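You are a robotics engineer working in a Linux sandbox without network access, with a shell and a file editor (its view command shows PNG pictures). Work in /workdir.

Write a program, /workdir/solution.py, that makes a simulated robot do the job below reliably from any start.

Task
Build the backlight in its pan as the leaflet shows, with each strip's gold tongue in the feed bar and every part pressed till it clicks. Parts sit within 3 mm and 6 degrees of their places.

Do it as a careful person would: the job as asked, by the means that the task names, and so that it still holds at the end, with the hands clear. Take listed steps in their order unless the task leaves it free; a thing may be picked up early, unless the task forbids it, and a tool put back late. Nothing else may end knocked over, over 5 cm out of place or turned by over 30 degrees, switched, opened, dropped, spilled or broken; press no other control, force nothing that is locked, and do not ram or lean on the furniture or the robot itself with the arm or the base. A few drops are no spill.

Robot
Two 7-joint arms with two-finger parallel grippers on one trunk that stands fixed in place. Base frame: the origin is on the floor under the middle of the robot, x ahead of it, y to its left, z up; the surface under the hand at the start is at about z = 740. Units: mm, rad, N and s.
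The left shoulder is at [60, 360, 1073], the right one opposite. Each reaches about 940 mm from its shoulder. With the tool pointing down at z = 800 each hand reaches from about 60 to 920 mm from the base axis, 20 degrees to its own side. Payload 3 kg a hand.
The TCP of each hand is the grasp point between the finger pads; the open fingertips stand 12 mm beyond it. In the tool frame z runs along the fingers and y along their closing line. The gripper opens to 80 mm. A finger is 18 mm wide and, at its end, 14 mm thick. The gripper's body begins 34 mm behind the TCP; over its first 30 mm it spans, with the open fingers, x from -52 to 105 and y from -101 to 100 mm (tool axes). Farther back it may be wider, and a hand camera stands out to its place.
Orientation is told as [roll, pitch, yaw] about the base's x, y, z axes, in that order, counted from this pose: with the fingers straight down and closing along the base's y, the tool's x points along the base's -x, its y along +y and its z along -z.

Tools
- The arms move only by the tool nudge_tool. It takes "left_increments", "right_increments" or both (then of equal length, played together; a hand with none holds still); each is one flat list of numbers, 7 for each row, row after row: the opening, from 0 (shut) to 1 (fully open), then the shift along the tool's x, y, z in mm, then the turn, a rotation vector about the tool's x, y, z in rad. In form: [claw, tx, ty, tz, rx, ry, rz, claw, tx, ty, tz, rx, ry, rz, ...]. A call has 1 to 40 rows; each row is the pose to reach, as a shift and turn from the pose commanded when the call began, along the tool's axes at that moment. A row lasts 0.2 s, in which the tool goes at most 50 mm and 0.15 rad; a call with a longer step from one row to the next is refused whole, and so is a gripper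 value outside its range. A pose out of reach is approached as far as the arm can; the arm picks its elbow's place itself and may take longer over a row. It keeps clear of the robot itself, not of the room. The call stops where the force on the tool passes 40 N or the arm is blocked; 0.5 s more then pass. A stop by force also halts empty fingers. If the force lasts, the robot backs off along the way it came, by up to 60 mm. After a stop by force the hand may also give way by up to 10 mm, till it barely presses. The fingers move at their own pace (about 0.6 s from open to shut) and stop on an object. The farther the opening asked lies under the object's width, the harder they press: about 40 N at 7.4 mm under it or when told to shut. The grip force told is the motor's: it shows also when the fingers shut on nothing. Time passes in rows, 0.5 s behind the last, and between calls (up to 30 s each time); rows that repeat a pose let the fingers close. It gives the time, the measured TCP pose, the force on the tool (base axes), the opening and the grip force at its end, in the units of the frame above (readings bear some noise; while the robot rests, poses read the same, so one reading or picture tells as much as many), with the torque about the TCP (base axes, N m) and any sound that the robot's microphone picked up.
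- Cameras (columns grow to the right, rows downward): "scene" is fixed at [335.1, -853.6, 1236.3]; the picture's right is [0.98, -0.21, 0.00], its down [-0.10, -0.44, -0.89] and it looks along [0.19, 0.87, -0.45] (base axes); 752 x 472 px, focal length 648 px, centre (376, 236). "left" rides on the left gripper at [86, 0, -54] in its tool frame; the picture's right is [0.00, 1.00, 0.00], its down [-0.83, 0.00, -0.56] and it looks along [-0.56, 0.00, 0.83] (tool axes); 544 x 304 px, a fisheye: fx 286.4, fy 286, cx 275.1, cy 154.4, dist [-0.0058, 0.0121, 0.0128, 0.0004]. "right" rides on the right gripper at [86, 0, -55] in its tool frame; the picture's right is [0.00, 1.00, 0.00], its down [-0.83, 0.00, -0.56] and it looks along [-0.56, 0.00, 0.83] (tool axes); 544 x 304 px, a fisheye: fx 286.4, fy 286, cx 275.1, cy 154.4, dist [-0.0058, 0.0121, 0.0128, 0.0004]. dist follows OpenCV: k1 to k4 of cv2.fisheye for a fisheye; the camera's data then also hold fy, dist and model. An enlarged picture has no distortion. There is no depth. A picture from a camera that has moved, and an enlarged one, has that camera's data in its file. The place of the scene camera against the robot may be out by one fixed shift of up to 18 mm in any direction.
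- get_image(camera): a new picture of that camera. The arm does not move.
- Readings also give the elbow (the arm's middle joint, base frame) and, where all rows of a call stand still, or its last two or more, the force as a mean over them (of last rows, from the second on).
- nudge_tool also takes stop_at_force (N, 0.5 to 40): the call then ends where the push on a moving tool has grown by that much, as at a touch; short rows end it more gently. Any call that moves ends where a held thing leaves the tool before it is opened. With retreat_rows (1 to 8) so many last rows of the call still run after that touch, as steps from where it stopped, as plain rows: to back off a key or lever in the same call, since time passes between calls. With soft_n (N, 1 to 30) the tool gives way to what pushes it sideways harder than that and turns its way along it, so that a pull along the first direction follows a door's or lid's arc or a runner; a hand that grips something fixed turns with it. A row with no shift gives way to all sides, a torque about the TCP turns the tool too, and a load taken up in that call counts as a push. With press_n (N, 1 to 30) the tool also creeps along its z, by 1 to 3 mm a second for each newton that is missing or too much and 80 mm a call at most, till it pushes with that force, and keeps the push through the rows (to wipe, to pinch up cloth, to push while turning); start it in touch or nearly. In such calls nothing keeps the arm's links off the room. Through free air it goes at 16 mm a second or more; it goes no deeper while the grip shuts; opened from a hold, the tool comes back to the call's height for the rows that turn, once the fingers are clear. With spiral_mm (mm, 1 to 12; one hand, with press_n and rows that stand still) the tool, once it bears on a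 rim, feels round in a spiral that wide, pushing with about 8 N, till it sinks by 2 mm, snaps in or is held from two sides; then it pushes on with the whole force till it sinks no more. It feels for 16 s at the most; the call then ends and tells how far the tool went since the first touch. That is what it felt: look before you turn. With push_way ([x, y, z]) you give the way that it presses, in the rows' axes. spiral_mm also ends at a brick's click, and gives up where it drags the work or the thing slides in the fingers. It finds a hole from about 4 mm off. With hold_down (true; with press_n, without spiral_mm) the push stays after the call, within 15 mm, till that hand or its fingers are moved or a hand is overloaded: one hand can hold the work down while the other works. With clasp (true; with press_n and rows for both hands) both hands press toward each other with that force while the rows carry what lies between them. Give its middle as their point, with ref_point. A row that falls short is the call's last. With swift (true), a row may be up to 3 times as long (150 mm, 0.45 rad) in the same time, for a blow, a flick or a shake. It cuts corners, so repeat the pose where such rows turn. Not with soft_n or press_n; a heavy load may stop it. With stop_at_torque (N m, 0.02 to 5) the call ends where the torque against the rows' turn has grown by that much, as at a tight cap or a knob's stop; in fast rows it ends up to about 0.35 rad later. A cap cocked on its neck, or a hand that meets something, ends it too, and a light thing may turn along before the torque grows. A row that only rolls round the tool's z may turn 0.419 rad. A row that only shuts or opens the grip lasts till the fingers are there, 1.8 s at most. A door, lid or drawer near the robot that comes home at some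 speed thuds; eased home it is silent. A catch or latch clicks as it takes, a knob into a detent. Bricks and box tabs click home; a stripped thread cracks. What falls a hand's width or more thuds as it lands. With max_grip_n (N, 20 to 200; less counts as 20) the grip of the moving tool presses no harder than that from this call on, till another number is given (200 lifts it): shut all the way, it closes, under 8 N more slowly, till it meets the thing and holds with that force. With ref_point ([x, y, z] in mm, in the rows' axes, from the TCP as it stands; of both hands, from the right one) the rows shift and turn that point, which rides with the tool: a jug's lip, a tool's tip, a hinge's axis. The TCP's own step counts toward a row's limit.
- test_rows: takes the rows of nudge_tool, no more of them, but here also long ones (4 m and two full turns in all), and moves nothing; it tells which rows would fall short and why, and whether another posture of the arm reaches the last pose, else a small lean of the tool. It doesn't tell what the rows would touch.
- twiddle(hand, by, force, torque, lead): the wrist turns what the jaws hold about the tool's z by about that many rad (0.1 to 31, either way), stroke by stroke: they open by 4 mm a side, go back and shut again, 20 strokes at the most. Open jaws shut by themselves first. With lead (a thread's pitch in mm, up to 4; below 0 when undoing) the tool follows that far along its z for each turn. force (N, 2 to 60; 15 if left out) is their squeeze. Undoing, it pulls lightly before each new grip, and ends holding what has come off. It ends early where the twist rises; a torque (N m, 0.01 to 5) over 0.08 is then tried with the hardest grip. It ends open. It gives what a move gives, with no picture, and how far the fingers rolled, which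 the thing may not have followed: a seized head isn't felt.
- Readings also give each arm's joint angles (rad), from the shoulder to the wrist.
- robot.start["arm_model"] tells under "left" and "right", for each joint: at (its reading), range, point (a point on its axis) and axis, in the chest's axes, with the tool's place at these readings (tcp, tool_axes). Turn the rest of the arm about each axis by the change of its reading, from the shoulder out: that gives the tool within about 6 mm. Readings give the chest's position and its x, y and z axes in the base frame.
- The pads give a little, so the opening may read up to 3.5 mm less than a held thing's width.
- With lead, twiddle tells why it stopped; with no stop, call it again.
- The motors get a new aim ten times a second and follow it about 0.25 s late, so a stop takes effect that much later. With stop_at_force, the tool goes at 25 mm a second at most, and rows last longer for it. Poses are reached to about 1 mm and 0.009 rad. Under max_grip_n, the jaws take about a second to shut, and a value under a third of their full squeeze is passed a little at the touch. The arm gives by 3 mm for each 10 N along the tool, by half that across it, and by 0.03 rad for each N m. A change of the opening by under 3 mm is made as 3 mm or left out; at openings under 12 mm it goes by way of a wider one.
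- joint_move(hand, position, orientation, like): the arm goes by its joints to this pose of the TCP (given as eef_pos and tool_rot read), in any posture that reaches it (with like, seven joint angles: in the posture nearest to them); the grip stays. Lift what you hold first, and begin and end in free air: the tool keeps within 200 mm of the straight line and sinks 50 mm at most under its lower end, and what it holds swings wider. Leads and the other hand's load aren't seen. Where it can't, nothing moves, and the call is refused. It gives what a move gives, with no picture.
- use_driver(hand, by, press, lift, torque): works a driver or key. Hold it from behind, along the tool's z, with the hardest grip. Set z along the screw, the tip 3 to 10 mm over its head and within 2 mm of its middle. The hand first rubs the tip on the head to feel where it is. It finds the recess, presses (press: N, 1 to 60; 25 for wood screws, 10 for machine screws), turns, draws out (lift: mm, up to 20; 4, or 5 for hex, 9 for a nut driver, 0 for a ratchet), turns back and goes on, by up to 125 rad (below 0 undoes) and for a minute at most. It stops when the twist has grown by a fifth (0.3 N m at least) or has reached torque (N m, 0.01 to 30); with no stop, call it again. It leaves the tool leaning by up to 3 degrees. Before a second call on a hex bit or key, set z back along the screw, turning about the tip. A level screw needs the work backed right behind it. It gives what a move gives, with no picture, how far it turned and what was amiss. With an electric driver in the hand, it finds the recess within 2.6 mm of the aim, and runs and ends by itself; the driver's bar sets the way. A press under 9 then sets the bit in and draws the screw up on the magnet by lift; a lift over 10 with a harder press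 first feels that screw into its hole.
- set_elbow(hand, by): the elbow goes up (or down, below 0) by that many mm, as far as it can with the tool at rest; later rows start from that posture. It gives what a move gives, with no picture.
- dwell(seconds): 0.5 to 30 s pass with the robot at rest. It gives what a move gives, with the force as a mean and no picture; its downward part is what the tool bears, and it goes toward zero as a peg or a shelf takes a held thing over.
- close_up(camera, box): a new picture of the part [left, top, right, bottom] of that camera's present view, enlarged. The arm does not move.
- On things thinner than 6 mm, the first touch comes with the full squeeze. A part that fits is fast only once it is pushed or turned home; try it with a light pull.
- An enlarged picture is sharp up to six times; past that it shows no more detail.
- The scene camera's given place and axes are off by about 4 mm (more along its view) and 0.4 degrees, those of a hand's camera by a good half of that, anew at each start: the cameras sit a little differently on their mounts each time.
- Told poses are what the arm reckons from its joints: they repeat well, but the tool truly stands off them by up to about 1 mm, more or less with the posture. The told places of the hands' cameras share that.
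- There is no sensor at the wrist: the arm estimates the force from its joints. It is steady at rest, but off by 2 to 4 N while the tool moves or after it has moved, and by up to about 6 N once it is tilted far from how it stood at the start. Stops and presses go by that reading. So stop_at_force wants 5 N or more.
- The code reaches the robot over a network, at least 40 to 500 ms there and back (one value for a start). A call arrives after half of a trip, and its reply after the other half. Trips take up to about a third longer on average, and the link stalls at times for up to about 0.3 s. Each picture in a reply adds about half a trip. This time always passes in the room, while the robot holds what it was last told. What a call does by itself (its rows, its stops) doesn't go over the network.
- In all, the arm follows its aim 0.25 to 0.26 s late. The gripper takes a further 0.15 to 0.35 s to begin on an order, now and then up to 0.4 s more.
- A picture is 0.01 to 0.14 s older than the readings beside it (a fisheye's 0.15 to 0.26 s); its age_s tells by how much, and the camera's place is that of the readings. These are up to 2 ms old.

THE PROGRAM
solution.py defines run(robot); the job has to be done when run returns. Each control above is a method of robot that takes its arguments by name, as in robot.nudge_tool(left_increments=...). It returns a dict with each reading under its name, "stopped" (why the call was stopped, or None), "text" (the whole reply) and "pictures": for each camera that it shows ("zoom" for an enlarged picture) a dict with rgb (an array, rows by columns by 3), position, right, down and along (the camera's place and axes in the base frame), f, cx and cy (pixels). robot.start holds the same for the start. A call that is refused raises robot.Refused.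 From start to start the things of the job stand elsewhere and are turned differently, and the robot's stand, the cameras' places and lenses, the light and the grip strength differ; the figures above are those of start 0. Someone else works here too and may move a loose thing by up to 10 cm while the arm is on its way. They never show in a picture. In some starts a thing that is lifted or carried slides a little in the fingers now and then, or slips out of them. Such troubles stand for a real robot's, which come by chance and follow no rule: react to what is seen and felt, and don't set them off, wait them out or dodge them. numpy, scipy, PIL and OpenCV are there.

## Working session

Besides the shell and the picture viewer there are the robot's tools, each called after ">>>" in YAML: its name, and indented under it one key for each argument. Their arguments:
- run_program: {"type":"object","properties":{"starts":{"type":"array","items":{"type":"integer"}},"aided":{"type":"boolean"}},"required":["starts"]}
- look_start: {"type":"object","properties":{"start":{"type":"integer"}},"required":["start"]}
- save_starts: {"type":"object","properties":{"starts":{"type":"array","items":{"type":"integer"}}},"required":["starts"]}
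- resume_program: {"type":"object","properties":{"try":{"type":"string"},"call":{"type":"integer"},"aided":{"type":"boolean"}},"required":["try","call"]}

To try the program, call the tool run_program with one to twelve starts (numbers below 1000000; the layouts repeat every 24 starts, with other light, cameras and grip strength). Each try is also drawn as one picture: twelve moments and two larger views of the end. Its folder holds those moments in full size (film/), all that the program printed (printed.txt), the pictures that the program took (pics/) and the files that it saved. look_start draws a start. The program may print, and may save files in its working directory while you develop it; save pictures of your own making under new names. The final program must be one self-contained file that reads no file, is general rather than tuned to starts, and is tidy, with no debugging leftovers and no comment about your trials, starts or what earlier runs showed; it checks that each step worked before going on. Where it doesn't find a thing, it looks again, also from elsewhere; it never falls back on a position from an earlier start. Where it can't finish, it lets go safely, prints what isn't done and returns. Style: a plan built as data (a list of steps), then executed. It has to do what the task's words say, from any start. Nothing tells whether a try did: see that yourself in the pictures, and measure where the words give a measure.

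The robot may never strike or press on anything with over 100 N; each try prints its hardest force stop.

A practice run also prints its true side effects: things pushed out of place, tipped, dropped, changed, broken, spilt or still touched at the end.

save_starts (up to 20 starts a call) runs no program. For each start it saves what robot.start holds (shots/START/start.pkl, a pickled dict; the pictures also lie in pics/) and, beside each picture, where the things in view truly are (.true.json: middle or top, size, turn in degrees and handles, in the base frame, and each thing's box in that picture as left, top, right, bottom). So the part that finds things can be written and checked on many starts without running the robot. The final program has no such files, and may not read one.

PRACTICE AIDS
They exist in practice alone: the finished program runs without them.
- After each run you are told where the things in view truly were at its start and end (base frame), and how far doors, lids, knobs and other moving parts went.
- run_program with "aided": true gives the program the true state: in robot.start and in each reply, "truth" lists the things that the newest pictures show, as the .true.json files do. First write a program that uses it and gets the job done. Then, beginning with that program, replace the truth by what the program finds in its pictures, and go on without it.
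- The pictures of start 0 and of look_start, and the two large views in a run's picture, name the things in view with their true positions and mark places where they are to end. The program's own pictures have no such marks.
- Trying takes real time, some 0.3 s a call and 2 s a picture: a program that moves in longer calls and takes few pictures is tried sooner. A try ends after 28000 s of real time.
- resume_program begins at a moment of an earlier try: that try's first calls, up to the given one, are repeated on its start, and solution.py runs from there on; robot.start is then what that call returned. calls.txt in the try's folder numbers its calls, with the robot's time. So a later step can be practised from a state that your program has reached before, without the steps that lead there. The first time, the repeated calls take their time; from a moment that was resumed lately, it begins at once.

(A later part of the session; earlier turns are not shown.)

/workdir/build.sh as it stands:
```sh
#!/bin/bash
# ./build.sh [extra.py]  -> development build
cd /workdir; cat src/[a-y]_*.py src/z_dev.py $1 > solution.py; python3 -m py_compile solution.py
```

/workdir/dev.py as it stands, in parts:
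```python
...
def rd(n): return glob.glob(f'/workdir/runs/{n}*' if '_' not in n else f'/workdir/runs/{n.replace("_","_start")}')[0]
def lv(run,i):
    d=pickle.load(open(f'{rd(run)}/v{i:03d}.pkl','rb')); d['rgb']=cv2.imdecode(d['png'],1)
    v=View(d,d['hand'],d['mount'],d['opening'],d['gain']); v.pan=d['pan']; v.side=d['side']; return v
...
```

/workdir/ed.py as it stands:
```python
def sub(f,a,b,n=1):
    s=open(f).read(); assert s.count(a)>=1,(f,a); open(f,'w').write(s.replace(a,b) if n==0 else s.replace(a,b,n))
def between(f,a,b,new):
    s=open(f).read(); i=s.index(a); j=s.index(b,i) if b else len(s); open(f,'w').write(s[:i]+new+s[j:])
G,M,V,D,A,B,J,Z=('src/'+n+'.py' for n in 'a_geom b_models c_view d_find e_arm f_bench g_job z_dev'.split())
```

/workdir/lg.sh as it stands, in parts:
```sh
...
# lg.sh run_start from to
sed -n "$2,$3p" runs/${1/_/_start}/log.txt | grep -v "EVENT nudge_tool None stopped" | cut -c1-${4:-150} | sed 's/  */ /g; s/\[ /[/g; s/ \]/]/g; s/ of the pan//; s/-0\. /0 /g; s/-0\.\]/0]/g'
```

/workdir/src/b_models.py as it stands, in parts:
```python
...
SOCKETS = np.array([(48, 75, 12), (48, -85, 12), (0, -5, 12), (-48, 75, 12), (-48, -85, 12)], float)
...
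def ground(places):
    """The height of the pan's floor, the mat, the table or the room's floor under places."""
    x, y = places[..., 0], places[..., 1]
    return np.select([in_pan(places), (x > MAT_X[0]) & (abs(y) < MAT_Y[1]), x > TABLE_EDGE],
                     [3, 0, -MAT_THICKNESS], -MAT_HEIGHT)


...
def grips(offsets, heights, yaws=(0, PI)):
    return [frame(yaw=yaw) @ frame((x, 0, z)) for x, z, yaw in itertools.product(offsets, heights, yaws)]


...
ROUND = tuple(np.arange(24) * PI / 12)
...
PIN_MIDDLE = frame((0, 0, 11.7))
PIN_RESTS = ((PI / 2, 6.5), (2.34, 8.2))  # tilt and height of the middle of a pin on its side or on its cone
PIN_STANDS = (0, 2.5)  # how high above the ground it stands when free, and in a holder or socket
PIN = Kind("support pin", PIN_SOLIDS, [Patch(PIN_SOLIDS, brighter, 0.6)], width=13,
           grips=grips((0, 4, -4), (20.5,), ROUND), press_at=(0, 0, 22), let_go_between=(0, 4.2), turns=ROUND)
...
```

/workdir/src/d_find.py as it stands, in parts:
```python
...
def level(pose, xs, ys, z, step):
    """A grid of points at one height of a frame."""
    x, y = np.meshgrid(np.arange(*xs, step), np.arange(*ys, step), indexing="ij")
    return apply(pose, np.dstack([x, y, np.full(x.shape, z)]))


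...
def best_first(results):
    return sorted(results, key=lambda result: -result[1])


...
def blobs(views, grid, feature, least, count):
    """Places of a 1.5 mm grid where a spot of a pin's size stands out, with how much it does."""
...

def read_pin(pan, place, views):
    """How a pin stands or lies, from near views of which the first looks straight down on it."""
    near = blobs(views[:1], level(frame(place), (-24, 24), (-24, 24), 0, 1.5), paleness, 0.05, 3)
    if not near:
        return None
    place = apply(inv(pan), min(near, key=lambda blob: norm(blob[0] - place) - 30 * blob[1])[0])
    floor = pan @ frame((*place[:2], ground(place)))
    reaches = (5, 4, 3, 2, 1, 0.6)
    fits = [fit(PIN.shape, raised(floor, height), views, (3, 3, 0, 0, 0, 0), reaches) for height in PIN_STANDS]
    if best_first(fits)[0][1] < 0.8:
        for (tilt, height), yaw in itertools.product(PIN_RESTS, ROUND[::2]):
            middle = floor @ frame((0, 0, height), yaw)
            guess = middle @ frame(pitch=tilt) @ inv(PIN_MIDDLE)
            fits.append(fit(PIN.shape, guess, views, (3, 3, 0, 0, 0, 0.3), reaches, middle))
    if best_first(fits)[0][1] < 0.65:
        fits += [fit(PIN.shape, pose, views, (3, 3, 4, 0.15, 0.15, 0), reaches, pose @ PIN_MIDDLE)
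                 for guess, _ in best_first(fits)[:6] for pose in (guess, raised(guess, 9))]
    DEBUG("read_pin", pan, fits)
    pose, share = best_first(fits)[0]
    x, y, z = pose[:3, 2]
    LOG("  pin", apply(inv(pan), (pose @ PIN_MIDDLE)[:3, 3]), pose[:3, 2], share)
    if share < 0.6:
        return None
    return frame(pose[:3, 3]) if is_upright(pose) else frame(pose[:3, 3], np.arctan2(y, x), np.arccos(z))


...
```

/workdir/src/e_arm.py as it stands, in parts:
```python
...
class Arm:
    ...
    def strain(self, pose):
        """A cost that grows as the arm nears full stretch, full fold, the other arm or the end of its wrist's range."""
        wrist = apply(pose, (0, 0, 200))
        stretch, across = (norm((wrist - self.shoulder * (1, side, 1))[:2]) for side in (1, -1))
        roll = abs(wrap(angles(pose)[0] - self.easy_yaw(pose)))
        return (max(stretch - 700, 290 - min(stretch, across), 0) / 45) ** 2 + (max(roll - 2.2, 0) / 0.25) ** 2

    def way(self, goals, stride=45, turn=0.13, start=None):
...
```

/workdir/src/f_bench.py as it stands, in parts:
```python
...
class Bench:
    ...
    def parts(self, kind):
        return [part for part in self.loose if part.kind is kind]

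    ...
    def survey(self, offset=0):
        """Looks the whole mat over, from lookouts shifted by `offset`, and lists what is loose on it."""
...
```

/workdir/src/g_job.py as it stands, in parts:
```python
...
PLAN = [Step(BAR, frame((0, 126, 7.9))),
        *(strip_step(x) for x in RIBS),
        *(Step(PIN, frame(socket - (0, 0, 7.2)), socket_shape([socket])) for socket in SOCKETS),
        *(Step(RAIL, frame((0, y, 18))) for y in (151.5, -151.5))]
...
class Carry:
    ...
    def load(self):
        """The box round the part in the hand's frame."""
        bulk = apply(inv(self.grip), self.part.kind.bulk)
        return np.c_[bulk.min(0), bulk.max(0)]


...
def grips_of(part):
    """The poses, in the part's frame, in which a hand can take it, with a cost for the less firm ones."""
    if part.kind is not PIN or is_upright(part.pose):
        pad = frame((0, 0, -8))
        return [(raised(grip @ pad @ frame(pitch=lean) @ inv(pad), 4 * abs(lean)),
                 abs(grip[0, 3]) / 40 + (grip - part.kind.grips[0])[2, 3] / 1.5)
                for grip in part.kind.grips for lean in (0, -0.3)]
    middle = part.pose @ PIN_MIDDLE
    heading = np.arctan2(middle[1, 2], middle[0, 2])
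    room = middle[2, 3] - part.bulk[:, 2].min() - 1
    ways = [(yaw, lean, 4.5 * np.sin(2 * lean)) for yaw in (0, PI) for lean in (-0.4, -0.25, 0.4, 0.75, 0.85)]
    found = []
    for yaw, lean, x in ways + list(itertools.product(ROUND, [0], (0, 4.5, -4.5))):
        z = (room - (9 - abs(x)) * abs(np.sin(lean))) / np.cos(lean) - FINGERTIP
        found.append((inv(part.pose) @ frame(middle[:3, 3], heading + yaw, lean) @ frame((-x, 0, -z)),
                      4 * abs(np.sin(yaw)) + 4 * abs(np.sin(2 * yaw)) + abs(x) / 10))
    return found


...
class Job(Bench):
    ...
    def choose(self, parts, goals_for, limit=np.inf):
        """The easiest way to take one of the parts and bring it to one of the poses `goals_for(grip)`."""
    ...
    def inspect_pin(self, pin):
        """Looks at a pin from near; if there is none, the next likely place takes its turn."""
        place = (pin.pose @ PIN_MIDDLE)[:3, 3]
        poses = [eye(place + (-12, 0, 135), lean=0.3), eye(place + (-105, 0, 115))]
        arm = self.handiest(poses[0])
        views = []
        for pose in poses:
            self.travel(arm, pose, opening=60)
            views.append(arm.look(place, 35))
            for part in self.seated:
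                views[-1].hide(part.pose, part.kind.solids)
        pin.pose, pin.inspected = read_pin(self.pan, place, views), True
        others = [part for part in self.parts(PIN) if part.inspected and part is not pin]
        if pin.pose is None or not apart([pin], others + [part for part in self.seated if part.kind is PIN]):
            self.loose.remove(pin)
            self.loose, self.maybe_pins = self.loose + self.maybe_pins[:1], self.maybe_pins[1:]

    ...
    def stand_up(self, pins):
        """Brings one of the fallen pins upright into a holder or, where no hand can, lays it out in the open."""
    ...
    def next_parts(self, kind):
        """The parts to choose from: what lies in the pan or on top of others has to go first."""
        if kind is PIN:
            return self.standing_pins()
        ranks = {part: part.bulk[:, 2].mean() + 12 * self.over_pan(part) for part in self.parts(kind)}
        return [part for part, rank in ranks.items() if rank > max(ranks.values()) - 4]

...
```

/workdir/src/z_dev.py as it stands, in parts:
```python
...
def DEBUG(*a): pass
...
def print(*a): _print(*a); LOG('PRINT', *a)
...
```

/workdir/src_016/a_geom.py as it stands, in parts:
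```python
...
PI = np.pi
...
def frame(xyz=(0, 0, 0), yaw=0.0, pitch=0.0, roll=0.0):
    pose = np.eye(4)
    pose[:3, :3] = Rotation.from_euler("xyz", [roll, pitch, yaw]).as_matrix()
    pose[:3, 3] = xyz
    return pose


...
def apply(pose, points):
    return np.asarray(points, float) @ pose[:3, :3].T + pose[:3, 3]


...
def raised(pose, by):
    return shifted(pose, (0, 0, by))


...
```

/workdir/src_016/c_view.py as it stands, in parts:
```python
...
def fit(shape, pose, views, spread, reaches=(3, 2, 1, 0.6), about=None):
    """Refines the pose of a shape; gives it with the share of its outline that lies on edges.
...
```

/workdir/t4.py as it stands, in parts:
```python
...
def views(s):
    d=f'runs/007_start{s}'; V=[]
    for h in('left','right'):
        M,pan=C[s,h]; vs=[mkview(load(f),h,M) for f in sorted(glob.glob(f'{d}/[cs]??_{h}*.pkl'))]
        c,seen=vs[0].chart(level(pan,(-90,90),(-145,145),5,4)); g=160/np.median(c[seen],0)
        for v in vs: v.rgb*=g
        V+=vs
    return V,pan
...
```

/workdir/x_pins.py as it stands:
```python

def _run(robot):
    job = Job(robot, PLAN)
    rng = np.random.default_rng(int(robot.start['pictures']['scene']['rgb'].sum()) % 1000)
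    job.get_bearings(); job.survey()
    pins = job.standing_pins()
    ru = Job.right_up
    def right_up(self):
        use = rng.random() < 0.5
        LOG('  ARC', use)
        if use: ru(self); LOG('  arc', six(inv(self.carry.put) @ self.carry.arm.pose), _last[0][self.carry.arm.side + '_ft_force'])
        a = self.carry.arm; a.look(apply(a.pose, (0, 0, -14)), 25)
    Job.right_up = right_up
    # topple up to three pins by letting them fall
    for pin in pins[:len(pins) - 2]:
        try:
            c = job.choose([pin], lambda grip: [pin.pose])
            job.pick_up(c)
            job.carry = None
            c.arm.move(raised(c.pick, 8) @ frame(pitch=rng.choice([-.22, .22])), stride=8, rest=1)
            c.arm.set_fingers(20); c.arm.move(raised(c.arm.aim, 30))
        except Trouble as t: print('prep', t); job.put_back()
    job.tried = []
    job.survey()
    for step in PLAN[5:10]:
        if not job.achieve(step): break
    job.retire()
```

```bash
cd /workdir && export OMP_NUM_THREADS=1 OPENBLAS_NUM_THREADS=1 && cat > t10.py <<'E'
from dev import *
import sys
class Fake:
    class Refused(Exception): pass
    def __init__(s,n): s.start=pickle.load(open(f'shots/{n}/start.pkl','rb'))
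    def test_rows(s,**k): return {'text':'every row is in reach'}
def mk(r,ids=range(10,20),done=0):
    j=Job(Fake(int(r.split('_')[1])%24),PLAN); V=[lv(r,i) for i in ids]; j.pan=V[0].pan; j.done=PLAN[:done]
    it=iter(V); j.view_from=lambda *a: next(it); j.travel=lambda *a,**k:None
    for a in j.arms: a.untangle=lambda:None
    j.survey(); return j
if __name__=='__main__':
  for r in sys.argv[1:]:
    j=mk(r)
    for st in PLAN:
        t=time.time(); P=j.parts(PIN) if st.kind is PIN else j.next_parts(st.kind)
        if st is PLAN[9]:
            for xyz,h,tilt in (((-144.8,-28.5,6.5),.4,PI/2),((-215.5,-225.8,-5.5),2.14,PI/2),((-219.6,-134,-5.5),3.12,PI/2),((-185,-199,8.2),1,2.34),((4,-76,9.5),3.1,PI/2),((50,-67,11),-1.57,2.34),((-104.6,-100,6.5),1.57,PI/2),((-175,240,6.5),0.2,PI/2)):
                P[0].pose=j.pan@frame(xyz,h,tilt)@inv(PIN_MIDDLE); j.pick_up=j.set_down=j.right_up=j.let_go=lambda *a:None; j.lay_down=lambda:print('   relay',end=' ')
                t=time.time(); j.stand_up(P); print(round(time.time()-t,1))
            j.loose.remove(P[0]); continue
        c=j.choose(P,functools.partial(seats_for,st.kind,j.pan@st.seat)); c.part.pose=c.goal; j.loose.remove(c.part); j.done.append(st)
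        if time.time()-t>1.5: print(time.time()-t)
E
cat > t11.py <<'E'
from dev import *
import sys,re
for r in sys.argv[1:]:
    for line in open(rd(r)+'/log.txt'):
        m=re.match(r'\[v(\d+) c\d+\]\s+pin (.*)',line)
        if m and (float(line.split()[-1])<0.95 or ' 1.' not in line.split(']')[2][-7:]):
            i=int(m[1]); V=[lv(r,i-1),lv(r,i)]; place=V[0].camera[:3,3]-(-12,0,135)
            print(r,i,re.sub(' +',' ',m[2]),end=' -> '); t=time.time(); read_pin(V[0].pan,place,V)
E
(python3 t10.py 016_32 | sed 's/  */ /g' > /tmp/o1 &) ; python3 t11.py 016_50 016_35 016_28 016_72| sed 's/  */ /g'; sleep 20; cat /tmp/o1
```

```text
016_50 35 [-136.88 -53.05 22.7 ] [ 0.06 -0.08 -0.99] 0.81 -> pin [-136.57 -54.25 11.7 ] [0. 0. 1.] 0.67
016_50 37 [-112.19 -268.83 22.83] [ 0.07 -0.08 -0.99] 0.75 -> pin [-111.45 -269.76 11.2 ] [-0.05 0.07 1. ] 0.8
016_50 39 [-209.26 -134.53 -4.27] [-1. 0.03 -0.03] 0.72 -> pin [-220.95 -134.17 -4.63] [-1. 0.03 -0.03] 0.72
016_50 53 [-208.97 -134.97 -6.15] [-1. 0.03 -0. ] 0.89 -> pin [-220.93 -134.6 -5.5 ] [-1. 0.01 0. ] 0.77
016_50 56 [-145.2 -276.63 6.94] [ 0.01 1. -0.03] 0.83 -> pin [-144.99 -264.81 6.5 ] [0. 1. 0.] 0.77
016_50 75 [-144.93 -278.33 6.32] [ 0.01 1. -0.02] 0.87 -> pin [-144.9 -266.59 6.5 ] [0.01 1. 0. ] 0.78
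016_50 79 [-159.14 -35.31 17.65] [ 0.64 -0. -0.77] 0.91 -> pin [-150.88 -35.4 8.2 ] [ 0.72 -0.06 -0.7 ] 0.68
016_50 82 [-172.46 274.08 5.3 ] [ 1. -0.01 -0.02] 0.84 -> pin [-160.79 273.95 5.12] [ 1. -0.01 -0.01] 0.85
016_50 86 [-166.26 -35.46 2.67] [-0.01 0.03 1. ] 0.94 -> pin [-166.32 -35.27 14.2 ] [0. 0. 1.] 0.76
016_35 47 [-195.32 -212.69 21.68] [ 0.18 0.02 -0.98] 0.6 -> pin [-193.28 -212.49 10.37] [ 0.17 0.03 -0.98] 0.6
016_35 60 [-155.6 -250.84 6.95] [ 0.76 -0.64 -0.03] 0.72 -> pin [-146.61 -258.37 6.5 ] [ 0.76 -0.65 0. ] 0.74
016_35 63 [-173.59 277.98 6.83] [ 1. 0.01 -0.03] 0.97 -> pin [-161.78 278.02 6.5 ] [1. 0.01 0. ] 0.88
016_35 82 [-174.91 278.25 6.81] [ 1. 0.01 -0.02] 0.87 -> pin [-163.19 278.3 6.5 ] [1. 0.01 0. ] 0.82
016_28 49 [ 90.27 331.95 8.05] [ 0.63 -0.05 -0.78] 0.42 -> pin [100.83 331.09 -3.8 ] [-0.72 -0.05 -0.7 ] 0.43
016_28 53 [ -18.55 -334.42 3.48] [ 0.38 0.55 -0.74] 0.22 -> pin [ -13.41 -327.05 -6.98] [ 0.37 0.53 -0.77] 0.24
016_28 55 [ -28.49 -324.35 4.66] [ 0.73 0.29 -0.62] 0.24 -> pin [ -13.77 -327.43 -6.04] [0.39 0.9 0.18] 0.21
016_28 59 [ 92.85 148.07 0.47] [-0.01 -0.01 1. ] 0.38 -> pin [ 93.7 173.32 7.23] [-0.65 0.76 0.01] 0.36
016_28 75 [-119.99 -4.51 6.86] [-0.02 1. -0.04] 0.88 -> pin [-120.24 7.4 6.5 ] [-0.03 1. 0. ] 0.79
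016_28 78 [-187.18 229.11 6.05] [ 1. 0.06 -0.01] 0.78 -> pin [-175.84 229.95 6.5 ] [1. 0.07 0. ] 0.72
016_72 47 [-180.79 -204.82 15.6 ] [-0.47 0.54 -0.7 ] 0.89 -> pin [-186.37 -198.65 8.2 ] [-0.48 0.54 -0.7 ] 0.8
016_72 61 [-181.13 -204.95 15.83] [-0.46 0.54 -0.71] 0.87 -> pin [-186.63 -198.72 8.2 ] [-0.48 0.54 -0.7 ] 0.86
016_72 64 [-187.92 241.44 7.09] [ 0.94 -0.32 -0.05] 0.85 -> 016_72 68 [-162.74 -37.2 1.5 ] [-0. 0. 1.] 0.65 -> 016_72 104 [-166.33 -36.08 25.59] [ 0.09 0.08 -0.99] 0.84 -> pin [-165.39 -34.96 14.2 ] [0. 0. 1.] 0.68
016_72 107 [-161.28 228.88 6.02] [-1. 0.05 0.02] 0.97 -> pin [-173.11 229.48 6.5 ] [-1. 0.05 0. ] 0.88
016_72 126 [-181.72 214.64 14.33] [ 0.6 0.68 -0.42] 0.59 -> 016_72 139 [-158.4 236.11 1.4 ] [-1. 0.05 -0.01] 0.61 ->  pan [-0.2 -0.42 0. 0. 0. -0.09] 0.77
survey trip(4,-194,13) trip(4,194,12) trip(4,240,12) trip(4,287,12) bar(-166,130,12) rail(2,-242,0) rail(2,-288,0) pin(-120,-89,0) pin(-122,-118,0) pin(-144,-14,0) pin(-159,-155,0) pin(-200,-138,0) 5
 option 6.5 right [0. 7.2] [-165.7 130.47 19.42 1.57 -0. ] [ 0. 126. 15.1 0. -0. ]
 option 6.95 right [0. 5.2] [ 3.97 240.44 17.49 0. 0. ] [72. -2. 16.7 1.57 -0. ]
 option 2.6 left [27. 5.2] [-23.07 286.49 17.24 0. 0. ] [24. 25. 16.7 -1.57 -0. ]
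 option 2.75 left [27. 5.2] [-23.04 194.43 17.6 0. 0. ] [-24. 25. 16.7 -1.57 -0. ]
 option 7.38 right [0. 5.2] [ 3.86 -194.35 17.95 -0. 0. ] [-72. -2. 16.7 1.57 -0. ]
 option 0.42 right [ 0. 20.5] [-144. -14.5 20.8 0. -0. ] [48. 75. 25.3 0. -0. ]
 option 0.51 right [ 0. 20.5] [-199.5 -137.5 20.8 0. -0. ] [ 48. -85. 25.3 0. -0. ]
 option 0.71 right [ 0. 20.5] [-159. -155.5 20.8 1.31 -0. ] [ 0. -5. 25.3 0. -0. ]
 option 1.41 right [-3.46 20.5 ] [-124.97 -120. 20.8 0.52 -0. ] [-52. 75. 25.3 0. -0. ]
 option 25.63 right [-6.7 11.7] [-144.8 -28.5 13.2 0.4 0. ] [-175. 245. 13.2 0. -0. ]
 relay 1.1
 option 35.99 right [-6.7 14.88] [-219.9 -224.83 1.2 -0.22 -0. ] [-163.18 -261.82 13.2 -0.78 0. ]
 relay 1.2
 option 13.09 right [-9.31 15.54] [-223.44 -133.92 3.81 3.12 0.85] [-168.59 -81.16 22.5 0. -0.3 ]
0.3
 option 47.27 right [-6.69 11.27] [-183.63 -194.71 13.3 1.26 0. ] [-160.43 276.16 13.19 0.36 -0.74]
 relay 1.0
 option 26.8 right [-6.7 16.2] [ -0.5 -75.81 16.2 3.1 -0. ] [-170.5 245. 13.2 0. -0. ]
 relay 0.9
 option 101.6 left [-5.3 6.19] [ 50. -66.73 18.64 -1.57 0.4 ] [-180.51 245. 11.8 0. -0.37]
 relay 0.9
 option 36.21 left [-6.7 11.7] [-109.1 -100. 13.2 0. -0. ] [-160. 279.5 13.2 -1.57 -0. ]
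 relay 0.9
 option 9.28 left [-9.56 14.47] [-172.28 240.55 16.06 0.2 0.75] [-169.47 -35.03 21.81 0. -0.4 ]
0.1
 option 1.39 right [-12. 14.] [ -10.26 -242.28 14. -0. -0. ] [-12. 151.5 32. 0. -0. ]
 option 1.28 right [-40. 14.] [ -38.44 -288.4 14. 0. -0. ] [ -40. -151.5 32. 0. -0. ]
```

```bash
cd /workdir && export OMP_NUM_THREADS=1 OPENBLAS_NUM_THREADS=1 && python3 - <<'E'
from ed import *
between(D,'def read_pin','    DEBUG("read_pin"','''def read_pin(pan, place, views):
    """How a pin stands or lies, from near views of which the first looks straight down on it."""
    def trial(middle, tilt, spread):
        guess = middle @ frame(pitch=tilt) @ inv(PIN_MIDDLE)
        pose, _ = fit(PIN.shape, guess, views, spread, (5, 4, 3, 2, 1), middle)
        return pose, np.mean([fit(PIN.shape, pose, [view], (1, 1, 1, 0, 0, 0), (1, 0.6))[1] for view in views])

    near = blobs(views[:1], level(frame(place), (-24, 24), (-24, 24), 0, 1.5), paleness, 0.05, 3)
    if not near:
        return None
    place = apply(inv(pan), min(near, key=lambda blob: norm(blob[0] - place) - 30 * blob[1])[0])
    floor = pan @ frame((*place[:2], ground(place)))
    fits = [trial(raised(floor, height) @ PIN_MIDDLE, 0, (3, 3, 0, 0, 0, 0)) for height in PIN_STANDS]
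    if best_first(fits)[0][1] < 0.85:
        fits += [trial(floor @ frame((0, 0, height), yaw), tilt, (3, 3, 0, 0, 0, 0.3))
                 for tilt, height in PIN_RESTS for yaw in ROUND[::2]]
    if best_first(fits)[0][1] < 0.75:
        fits += [trial(floor @ frame((0, 0, height), yaw), tilt, (3, 3, 4, 0, 0.2, 0.3))
                 for tilt in (1.2, 2) for height in (9, 16) for yaw in ROUND[::3]]
''')
sub(D,'''    fits = [trial(raised(floor, height) @ PIN_MIDDLE, 0, (3, 3, 0, 0, 0, 0)) for height in PIN_STANDS]
''','''    cups = [holder[:3, 3] for holder in holders] + list(apply(pan, SOCKETS))
    in_cup = any(norm((cup - floor[:3, 3])[:2]) < 6 for cup in cups)
    fits = [trial(raised(floor, 2.5 * in_cup) @ PIN_MIDDLE, 0, (3, 3, 0, 0, 0, 0))]
''')
sub(D,'def read_pin(pan, place, views)','def read_pin(pan, holders, place, views)')
sub(J,'read_pin(self.pan, place','read_pin(self.pan, self.holders, place')
sub(M,'PIN_STANDS = (0, 2.5)  # how high above the ground it stands when free, and in a holder or socket\n','')
sub(J,'abs(grip[0, 3]) / 40 + (grip - part.kind.grips[0])[2, 3] / 1.5','norm(grip[:2, 3]) / 20 + (grip - part.kind.grips[0])[2, 3] / 1.5')
sub(A,'''        return (max(stretch - 700, 290 - min(stretch, across), 0) / 45) ** 2 + (max(roll - 2.2, 0) / 0.25) ** 2
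''','''        excess = [(stretch - 700) / 45, (290 - min(stretch, across)) / 45, (-self.sign * wrist[1] - 50) / 130,
                  (roll - 2.2) / 0.25]
        return (np.maximum(excess, 0) ** 2).sum()
''')
E
sed -i 's/read_pin(V\[0\].pan,place/read_pin(V[0].pan,[V[0].pan@frame((-166,-35,0))],place/' t11.py; (python3 t11.py 016_50 016_35 | sed 's/  */ /g' > /tmp/o1 &);  python3 t11.py 016_28 016_34 016_43 | sed 's/  */ /g' | awk -F'->' '{print substr($1,1,12), $NF}' | head -30; cat /tmp/o1 | awk -F'->' '{print substr($1,1,12), $NF}'; ./build.sh x_pins.py
```

```text
016_28 49 [   pin [ 96.12 330.35 0.29] [-0.04 0.97 0.22] 0.42
016_28 53 [   pin [ -14.4 -319.73 12.89] [ 0.37 -0.65 0.66] 0.23
016_28 55 [   pin [ -15.35 -322.76 12.36] [-0.49 -0.87 0.06] 0.22
016_28 59 [   pin [ 92.53 173.22 9.44] [-0.04 -0.97 0.23] 0.4
016_28 75 [-  pin [-120.23 7.37 6.5 ] [-0.03 1. 0. ] 0.81
016_28 78 [-  pin [-175.78 229.92 6.5 ] [1. 0.07 0. ] 0.9
016_34 42 [-  pin [-144.93 -28.36 6.5 ] [0.93 0.38 0. ] 0.93
016_34 66 [-  pin [-144.51 -28.48 6.5 ] [0.92 0.39 0. ] 0.93
016_34 82 [-  pin [-72.57 106.54 11.82] [ 0.65 -0.54 -0.54] 0.39
016_34 84 [-  pin [-144.91 -28.54 6.5 ] [0.92 0.39 0. ] 0.93
016_34 86 [   pin [ 94.15 331.19 9.92] [1. 0.01 0.05] 0.32
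016_34 92 [-  pin [-162.97 186.87 2.12] [0.93 0.01 0.37] 0.3
016_34 94 [-  pin [-5.11 81.32 9.5 ] [0.98 0.18 0. ] 0.78
016_34 107 [  pin [ 90.9 147.78 18.06] [ 0.79 0.08 -0.6 ] 0.31
016_34 109 [  pin [-144.65 -28.48 6.5 ] [0.92 0.39 0. ] 0.93
016_34 111 [  pin [ 93.95 331.83 14.21] [1. 0.01 0.02] 0.34
016_34 113 [  pin [-3.71 73.29 9.5 ] [0.98 0.19 0. ] 0.88
016_34 116 [  pin [-144.59 -28.24 6.5 ] [0.92 0.38 0. ] 0.88
016_34 119 [  pin [-159.43 274.32 6.5 ] [1. 0. 0.] 0.9
016_34 127 [  pin [-174.89 229.88 6.5 ] [ 1. -0.01 0. ] 0.88
016_43 43 [-  pin [-148.61 -241.73 11.7 ] [0. 0. 1.] 0.99
016_43 61 [   pin [ 66.41 338.45 -3.8 ] [-0.28 -0.66 -0.7 ] 0.4
016_43 63 [-  pin [-93.56 114.44 13.12] [ 1. 0.01 -0.02] 0.38
016_43 65 [   pin [ 53.1 146.23 29.6 ] [ 0.96 0.03 -0.27] 0.45
016_43 67 [-  pin [-154.77 186.85 -1.09] [ 0.84 -0.02 -0.54] 0.47
016_43 69 [   pin [ -54.74 -182.37 3.95] [-0.96 0.02 0.29] 0.28
016_43 71 [-  pin [-157.78 79.15 1.62] [ 0.95 -0. 0.33] 0.32
016_43 73 [   pin [ -91.34 -156.34 8.2 ] [ 0.72 -0.06 -0.7 ] 0.23
016_43 75 [   pin [ -13.93 -319.42 13.08] [ 0.35 -0.68 0.65] 0.26
016_43 77 [-  pin [-38.43 -86.51 16.81] [ 0.85 -0.46 -0.25] 0.81
016_50 35 [-  pin [-136.44 -54.25 11.7 ] [0. 0. 1.] 1.0
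016_50 37 [-  pin [-111.86 -269.91 11.7 ] [0. 0. 1.] 0.99
016_50 39 [-  pin [-220.86 -134.28 -5.5 ] [-1. 0.01 0. ] 0.89
016_50 53 [-  pin [-220.91 -134.59 -5.5 ] [-1. 0.01 0. ] 0.89
016_50 56 [-  pin [-145. -264.84 6.5 ] [0. 1. 0.] 0.78
016_50 75 [-  pin [-144.89 -266.6 6.5 ] [0.01 1. 0. ] 0.79
016_50 79 [-  pin [-151. -35.38 8.2 ] [ 0.72 -0.06 -0.7 ] 0.9
016_50 82 [-  pin [-161.24 274.14 6.5 ] [ 1. -0.01 0. ] 0.86
016_50 86 [-  pin [-166.31 -35.26 14.2 ] [0. 0. 1.] 0.99
016_35 47 [-  pin [-194.02 -212.58 11.7 ] [0. 0. 1.] 0.61
016_35 60 [-  pin [-146.6 -258.37 6.5 ] [ 0.76 -0.65 0. ] 0.87
016_35 63 [-  pin [-161.81 278.02 6.5 ] [1. 0.01 0. ] 0.93
016_35 82 [-  pin [-163.19 278.31 6.5 ] [1. 0.01 0. ] 0.9
```

```bash
cd /workdir && ls && wc -l src/*.py x_pins.py && cat build.sh
```

```text
__pycache__
base.py
build.sh
cal.pkl
cal0.py
dev.py
dims.py
ed.py
lg.sh
p_survey.py
pics
q.py
runs
sh.py
shots
solution.py
src
src_014
src_016
start0
stats.py
sweep.py
t1.py
t10.py
t11.py
t2.py
t3.py
t4.py
t5.py
t6.py
t7.py
t8.py
t9.py
tt.py
vis.py
x_drop.py
x_pins.py
   83 src/a_geom.py
  209 src/b_models.py
  155 src/c_view.py
  252 src/d_find.py
  137 src/e_arm.py
  162 src/f_bench.py
  358 src/g_job.py
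    5 src/h_run.py
   39 src/z_dev.py
   27 x_pins.py
 1427 total
#!/bin/bash
# ./build.sh [extra.py]  -> development build
cd /workdir; cat src/[a-y]_*.py src/z_dev.py $1 > solution.py; python3 -m py_compile solution.py
```

```bash
cd /workdir && cat src/e_arm.py
```

```text
# ---------------------------------------------------------------- one arm

class Trouble(Exception):
    """Something went wrong that another attempt may mend."""


class Arm:
    """Moves one hand and takes its pictures. `pose` is where it is, `aim` where it is told to be."""

    def __init__(self, robot, side):
        self.robot, self.side, self.sign = robot, side, 1 if side == "left" else -1
        self.shoulder = np.add(robot.start["chest position"], robot.start["arm_model"][side]["point"][0])
        self.parking, self.parked_joints = frame((340, 480 * self.sign, 1050)), None
        self.clicks = 0
        self.read(robot.start)
        self.aim, self.opening = self.pose, 80
        self.lens = robot.start["pictures"][side]
        camera = np.eye(4)
        camera[:3] = np.column_stack([self.lens[key] for key in ("right", "down", "along", "position")])
        self.mount, self.gain = inv(self.pose) @ camera, np.ones(3)

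    def read(self, reply):
        self.pose = frame(reply[self.side + "_eef_pos"], *reply[self.side + "_tool_rot"][::-1])
        self.width = reply[self.side + "_gripper_width"]
        self.touches = bool(reply.get("stopped"))
        self.joints = np.array(reply[self.side + "_joint angles"])
        self.clicks += any(sound in str(reply.get("heard")) for sound in ("snap", "click"))

    def easy_yaw(self, pose):
        """The yaw that has the wrist in the middle of its range."""
        x, y, _ = pose[:3, 3] - self.shoulder
        return np.arctan2(y, x) - self.sign * PI / 4

    def strain(self, pose):
        """A cost that grows as the arm nears full stretch, full fold, the other arm or the end of its wrist's range."""
        wrist = apply(pose, (0, 0, 200))
        stretch, across = (norm((wrist - self.shoulder * (1, side, 1))[:2]) for side in (1, -1))
        roll = abs(wrap(angles(pose)[0] - self.easy_yaw(pose)))
        excess = [(stretch - 700) / 45, (290 - min(stretch, across)) / 45, (-self.sign * wrist[1] - 50) / 130,
                  (roll - 2.2) / 0.25]
        return (np.maximum(excess, 0) ** 2).sum()

    def way(self, goals, stride=45, turn=0.13, start=None):
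        """Poses along straight lines through the goals; the wrist turns within its range."""
        def coordinates(pose):
            yaw, pitch, roll = angles(pose)
            return np.r_[pose[:3, 3], self.easy_yaw(pose) + wrap(yaw - self.easy_yaw(pose)), pitch, roll]

        poses = []
        ends = [coordinates(pose) for pose in (self.aim if start is None else start, *goals)]
        for a, b in zip(ends, ends[1:]):
            count = int(max(norm((b - a)[:3]) / stride, norm((b - a)[3:]) / turn)) + 1
            poses += [frame(c[:3], *c[3:]) for c in np.linspace(a, b, count + 1)[1:]]
        return poses

    def rows(self, poses):
        numbers = []
        for pose in poses:
            change = inv(self.aim) @ pose
            numbers += [self.opening / 80, *(change[:3, 3] * (-1, 1, -1)), *(turn_of(change) * (-1, 1, -1))]
        return {self.side + "_increments": [float(number) for number in numbers]}

    def reaches(self, goals):
        return "every row is in reach" in self.robot.test_rows(**self.rows(self.way(goals, 400, 1.0)))["text"]

    def move(self, *goals, stride=45, rest=0, opening=None, **guard):
        self.opening = self.opening if opening is None else opening
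        poses, detours = self.way(goals, stride) + [goals[-1]] * rest, 0
        while poses:
            call, poses = poses[:22], poses[22:]
            reply = self.robot.nudge_tool(**self.rows(call), **guard)
            self.read(reply)
            off = inv(call[-1]) @ self.pose
            astray = reply["stopped"] or norm(off[:3, 3]) > 6 or norm(turn_of(off)) > 0.05
            self.aim = self.pose if astray else call[-1]
            if reply["stopped"]:
                raise Trouble(f"the {self.side} arm was {reply['stopped']}")
            if astray and poses:
                detours += 1
                if detours > 2:
                    raise Trouble(f"the {self.side} arm does not get to its goal")
                poses = self.way(poses, stride)

    def untangle(self):
        """Gives the parked arm the posture that it had when it was first parked."""
        LOG("  parked", self.side, self.joints)
        if self.parked_joints is None:
            self.parked_joints = self.joints
        elif abs(self.joints - self.parked_joints).max() > 0.7:
            self.read(self.robot.joint_move(hand=self.side, position=self.parking[:3, 3].tolist(),
                                            orientation=[0.0, 0.0, 0.0], like=self.parked_joints.tolist()))
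            self.aim = self.parking
            LOG("  untangled", self.joints, six(inv(self.parking) @ self.pose))

    def set_fingers(self, opening):
        self.move(self.aim, rest=3, opening=opening)

    def settle(self, goal, tolerance=0.35):
        """Corrects the aim till the hand really stands at the goal."""
        for _ in range(4):
            error = inv(self.pose) @ goal
            if norm(error[:3, 3] * (1, 1, 0.5)) < tolerance and norm(turn_of(error) * (0.3, 0.5, 1)) < tolerance / 70:
                return
            self.move(self.aim @ error, stride=5, rest=2, stop_at_force=12)
        if norm((self.pose - goal)[:3, 3]) > 2.5:
            raise Trouble(f"the {self.side} arm does not get to its goal")

    def feel_down(self, depth, force, stride=2.0):
        """Goes down by `depth`, or till the push has grown by `force`."""
        reply = self.robot.nudge_tool(**self.rows(self.way([raised(self.aim, -depth)], stride)), stop_at_force=force)
        self.read(reply)
        self.aim = raised(self.aim, self.pose[2, 3] - self.aim[2, 3] if self.touches else -depth)

    def lower(self, goal, least=0.0):
        """Lines up over a goal and feels down till `least` above it; gives the height at which the hand stops."""
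        for stop in (12, least) if (self.pose - goal)[2, 3] > 19 else (least,):
            height = (self.pose - goal)[2, 3]
            self.settle(raised(goal, height))
            self.feel_down(height - stop, 7)
            if self.touches:
                break
        return (self.pose - goal)[2, 3]

    def look(self, at=None, radius=25):
        """A wide view, or one of what lies within `radius` of a point."""
        height, width = self.lens["rgb"].shape[:2]
        centre, half = np.array([self.lens["cx"], height / 2]), 185
        if at is not None:
            ray = apply(inv(self.pose @ self.mount), at)
            bearing = ray[:2] / norm(ray[:2]) * np.arctan2(norm(ray[:2]), ray[2])
            centre = np.clip((self.lens["cx"], self.lens["cy"]) + self.lens["f"] * bearing, 0, (width, height))
            half = self.lens["f"] * np.arctan(radius / norm(ray))
        frame_box = np.clip([centre - half, centre + half], 0, (width, height)).round().astype(int).ravel().tolist()
        picture = self.robot.close_up(camera=self.side, box=frame_box)["pictures"]["zoom"]
        return View(picture, self.pose, self.mount, self.width, self.gain)
```

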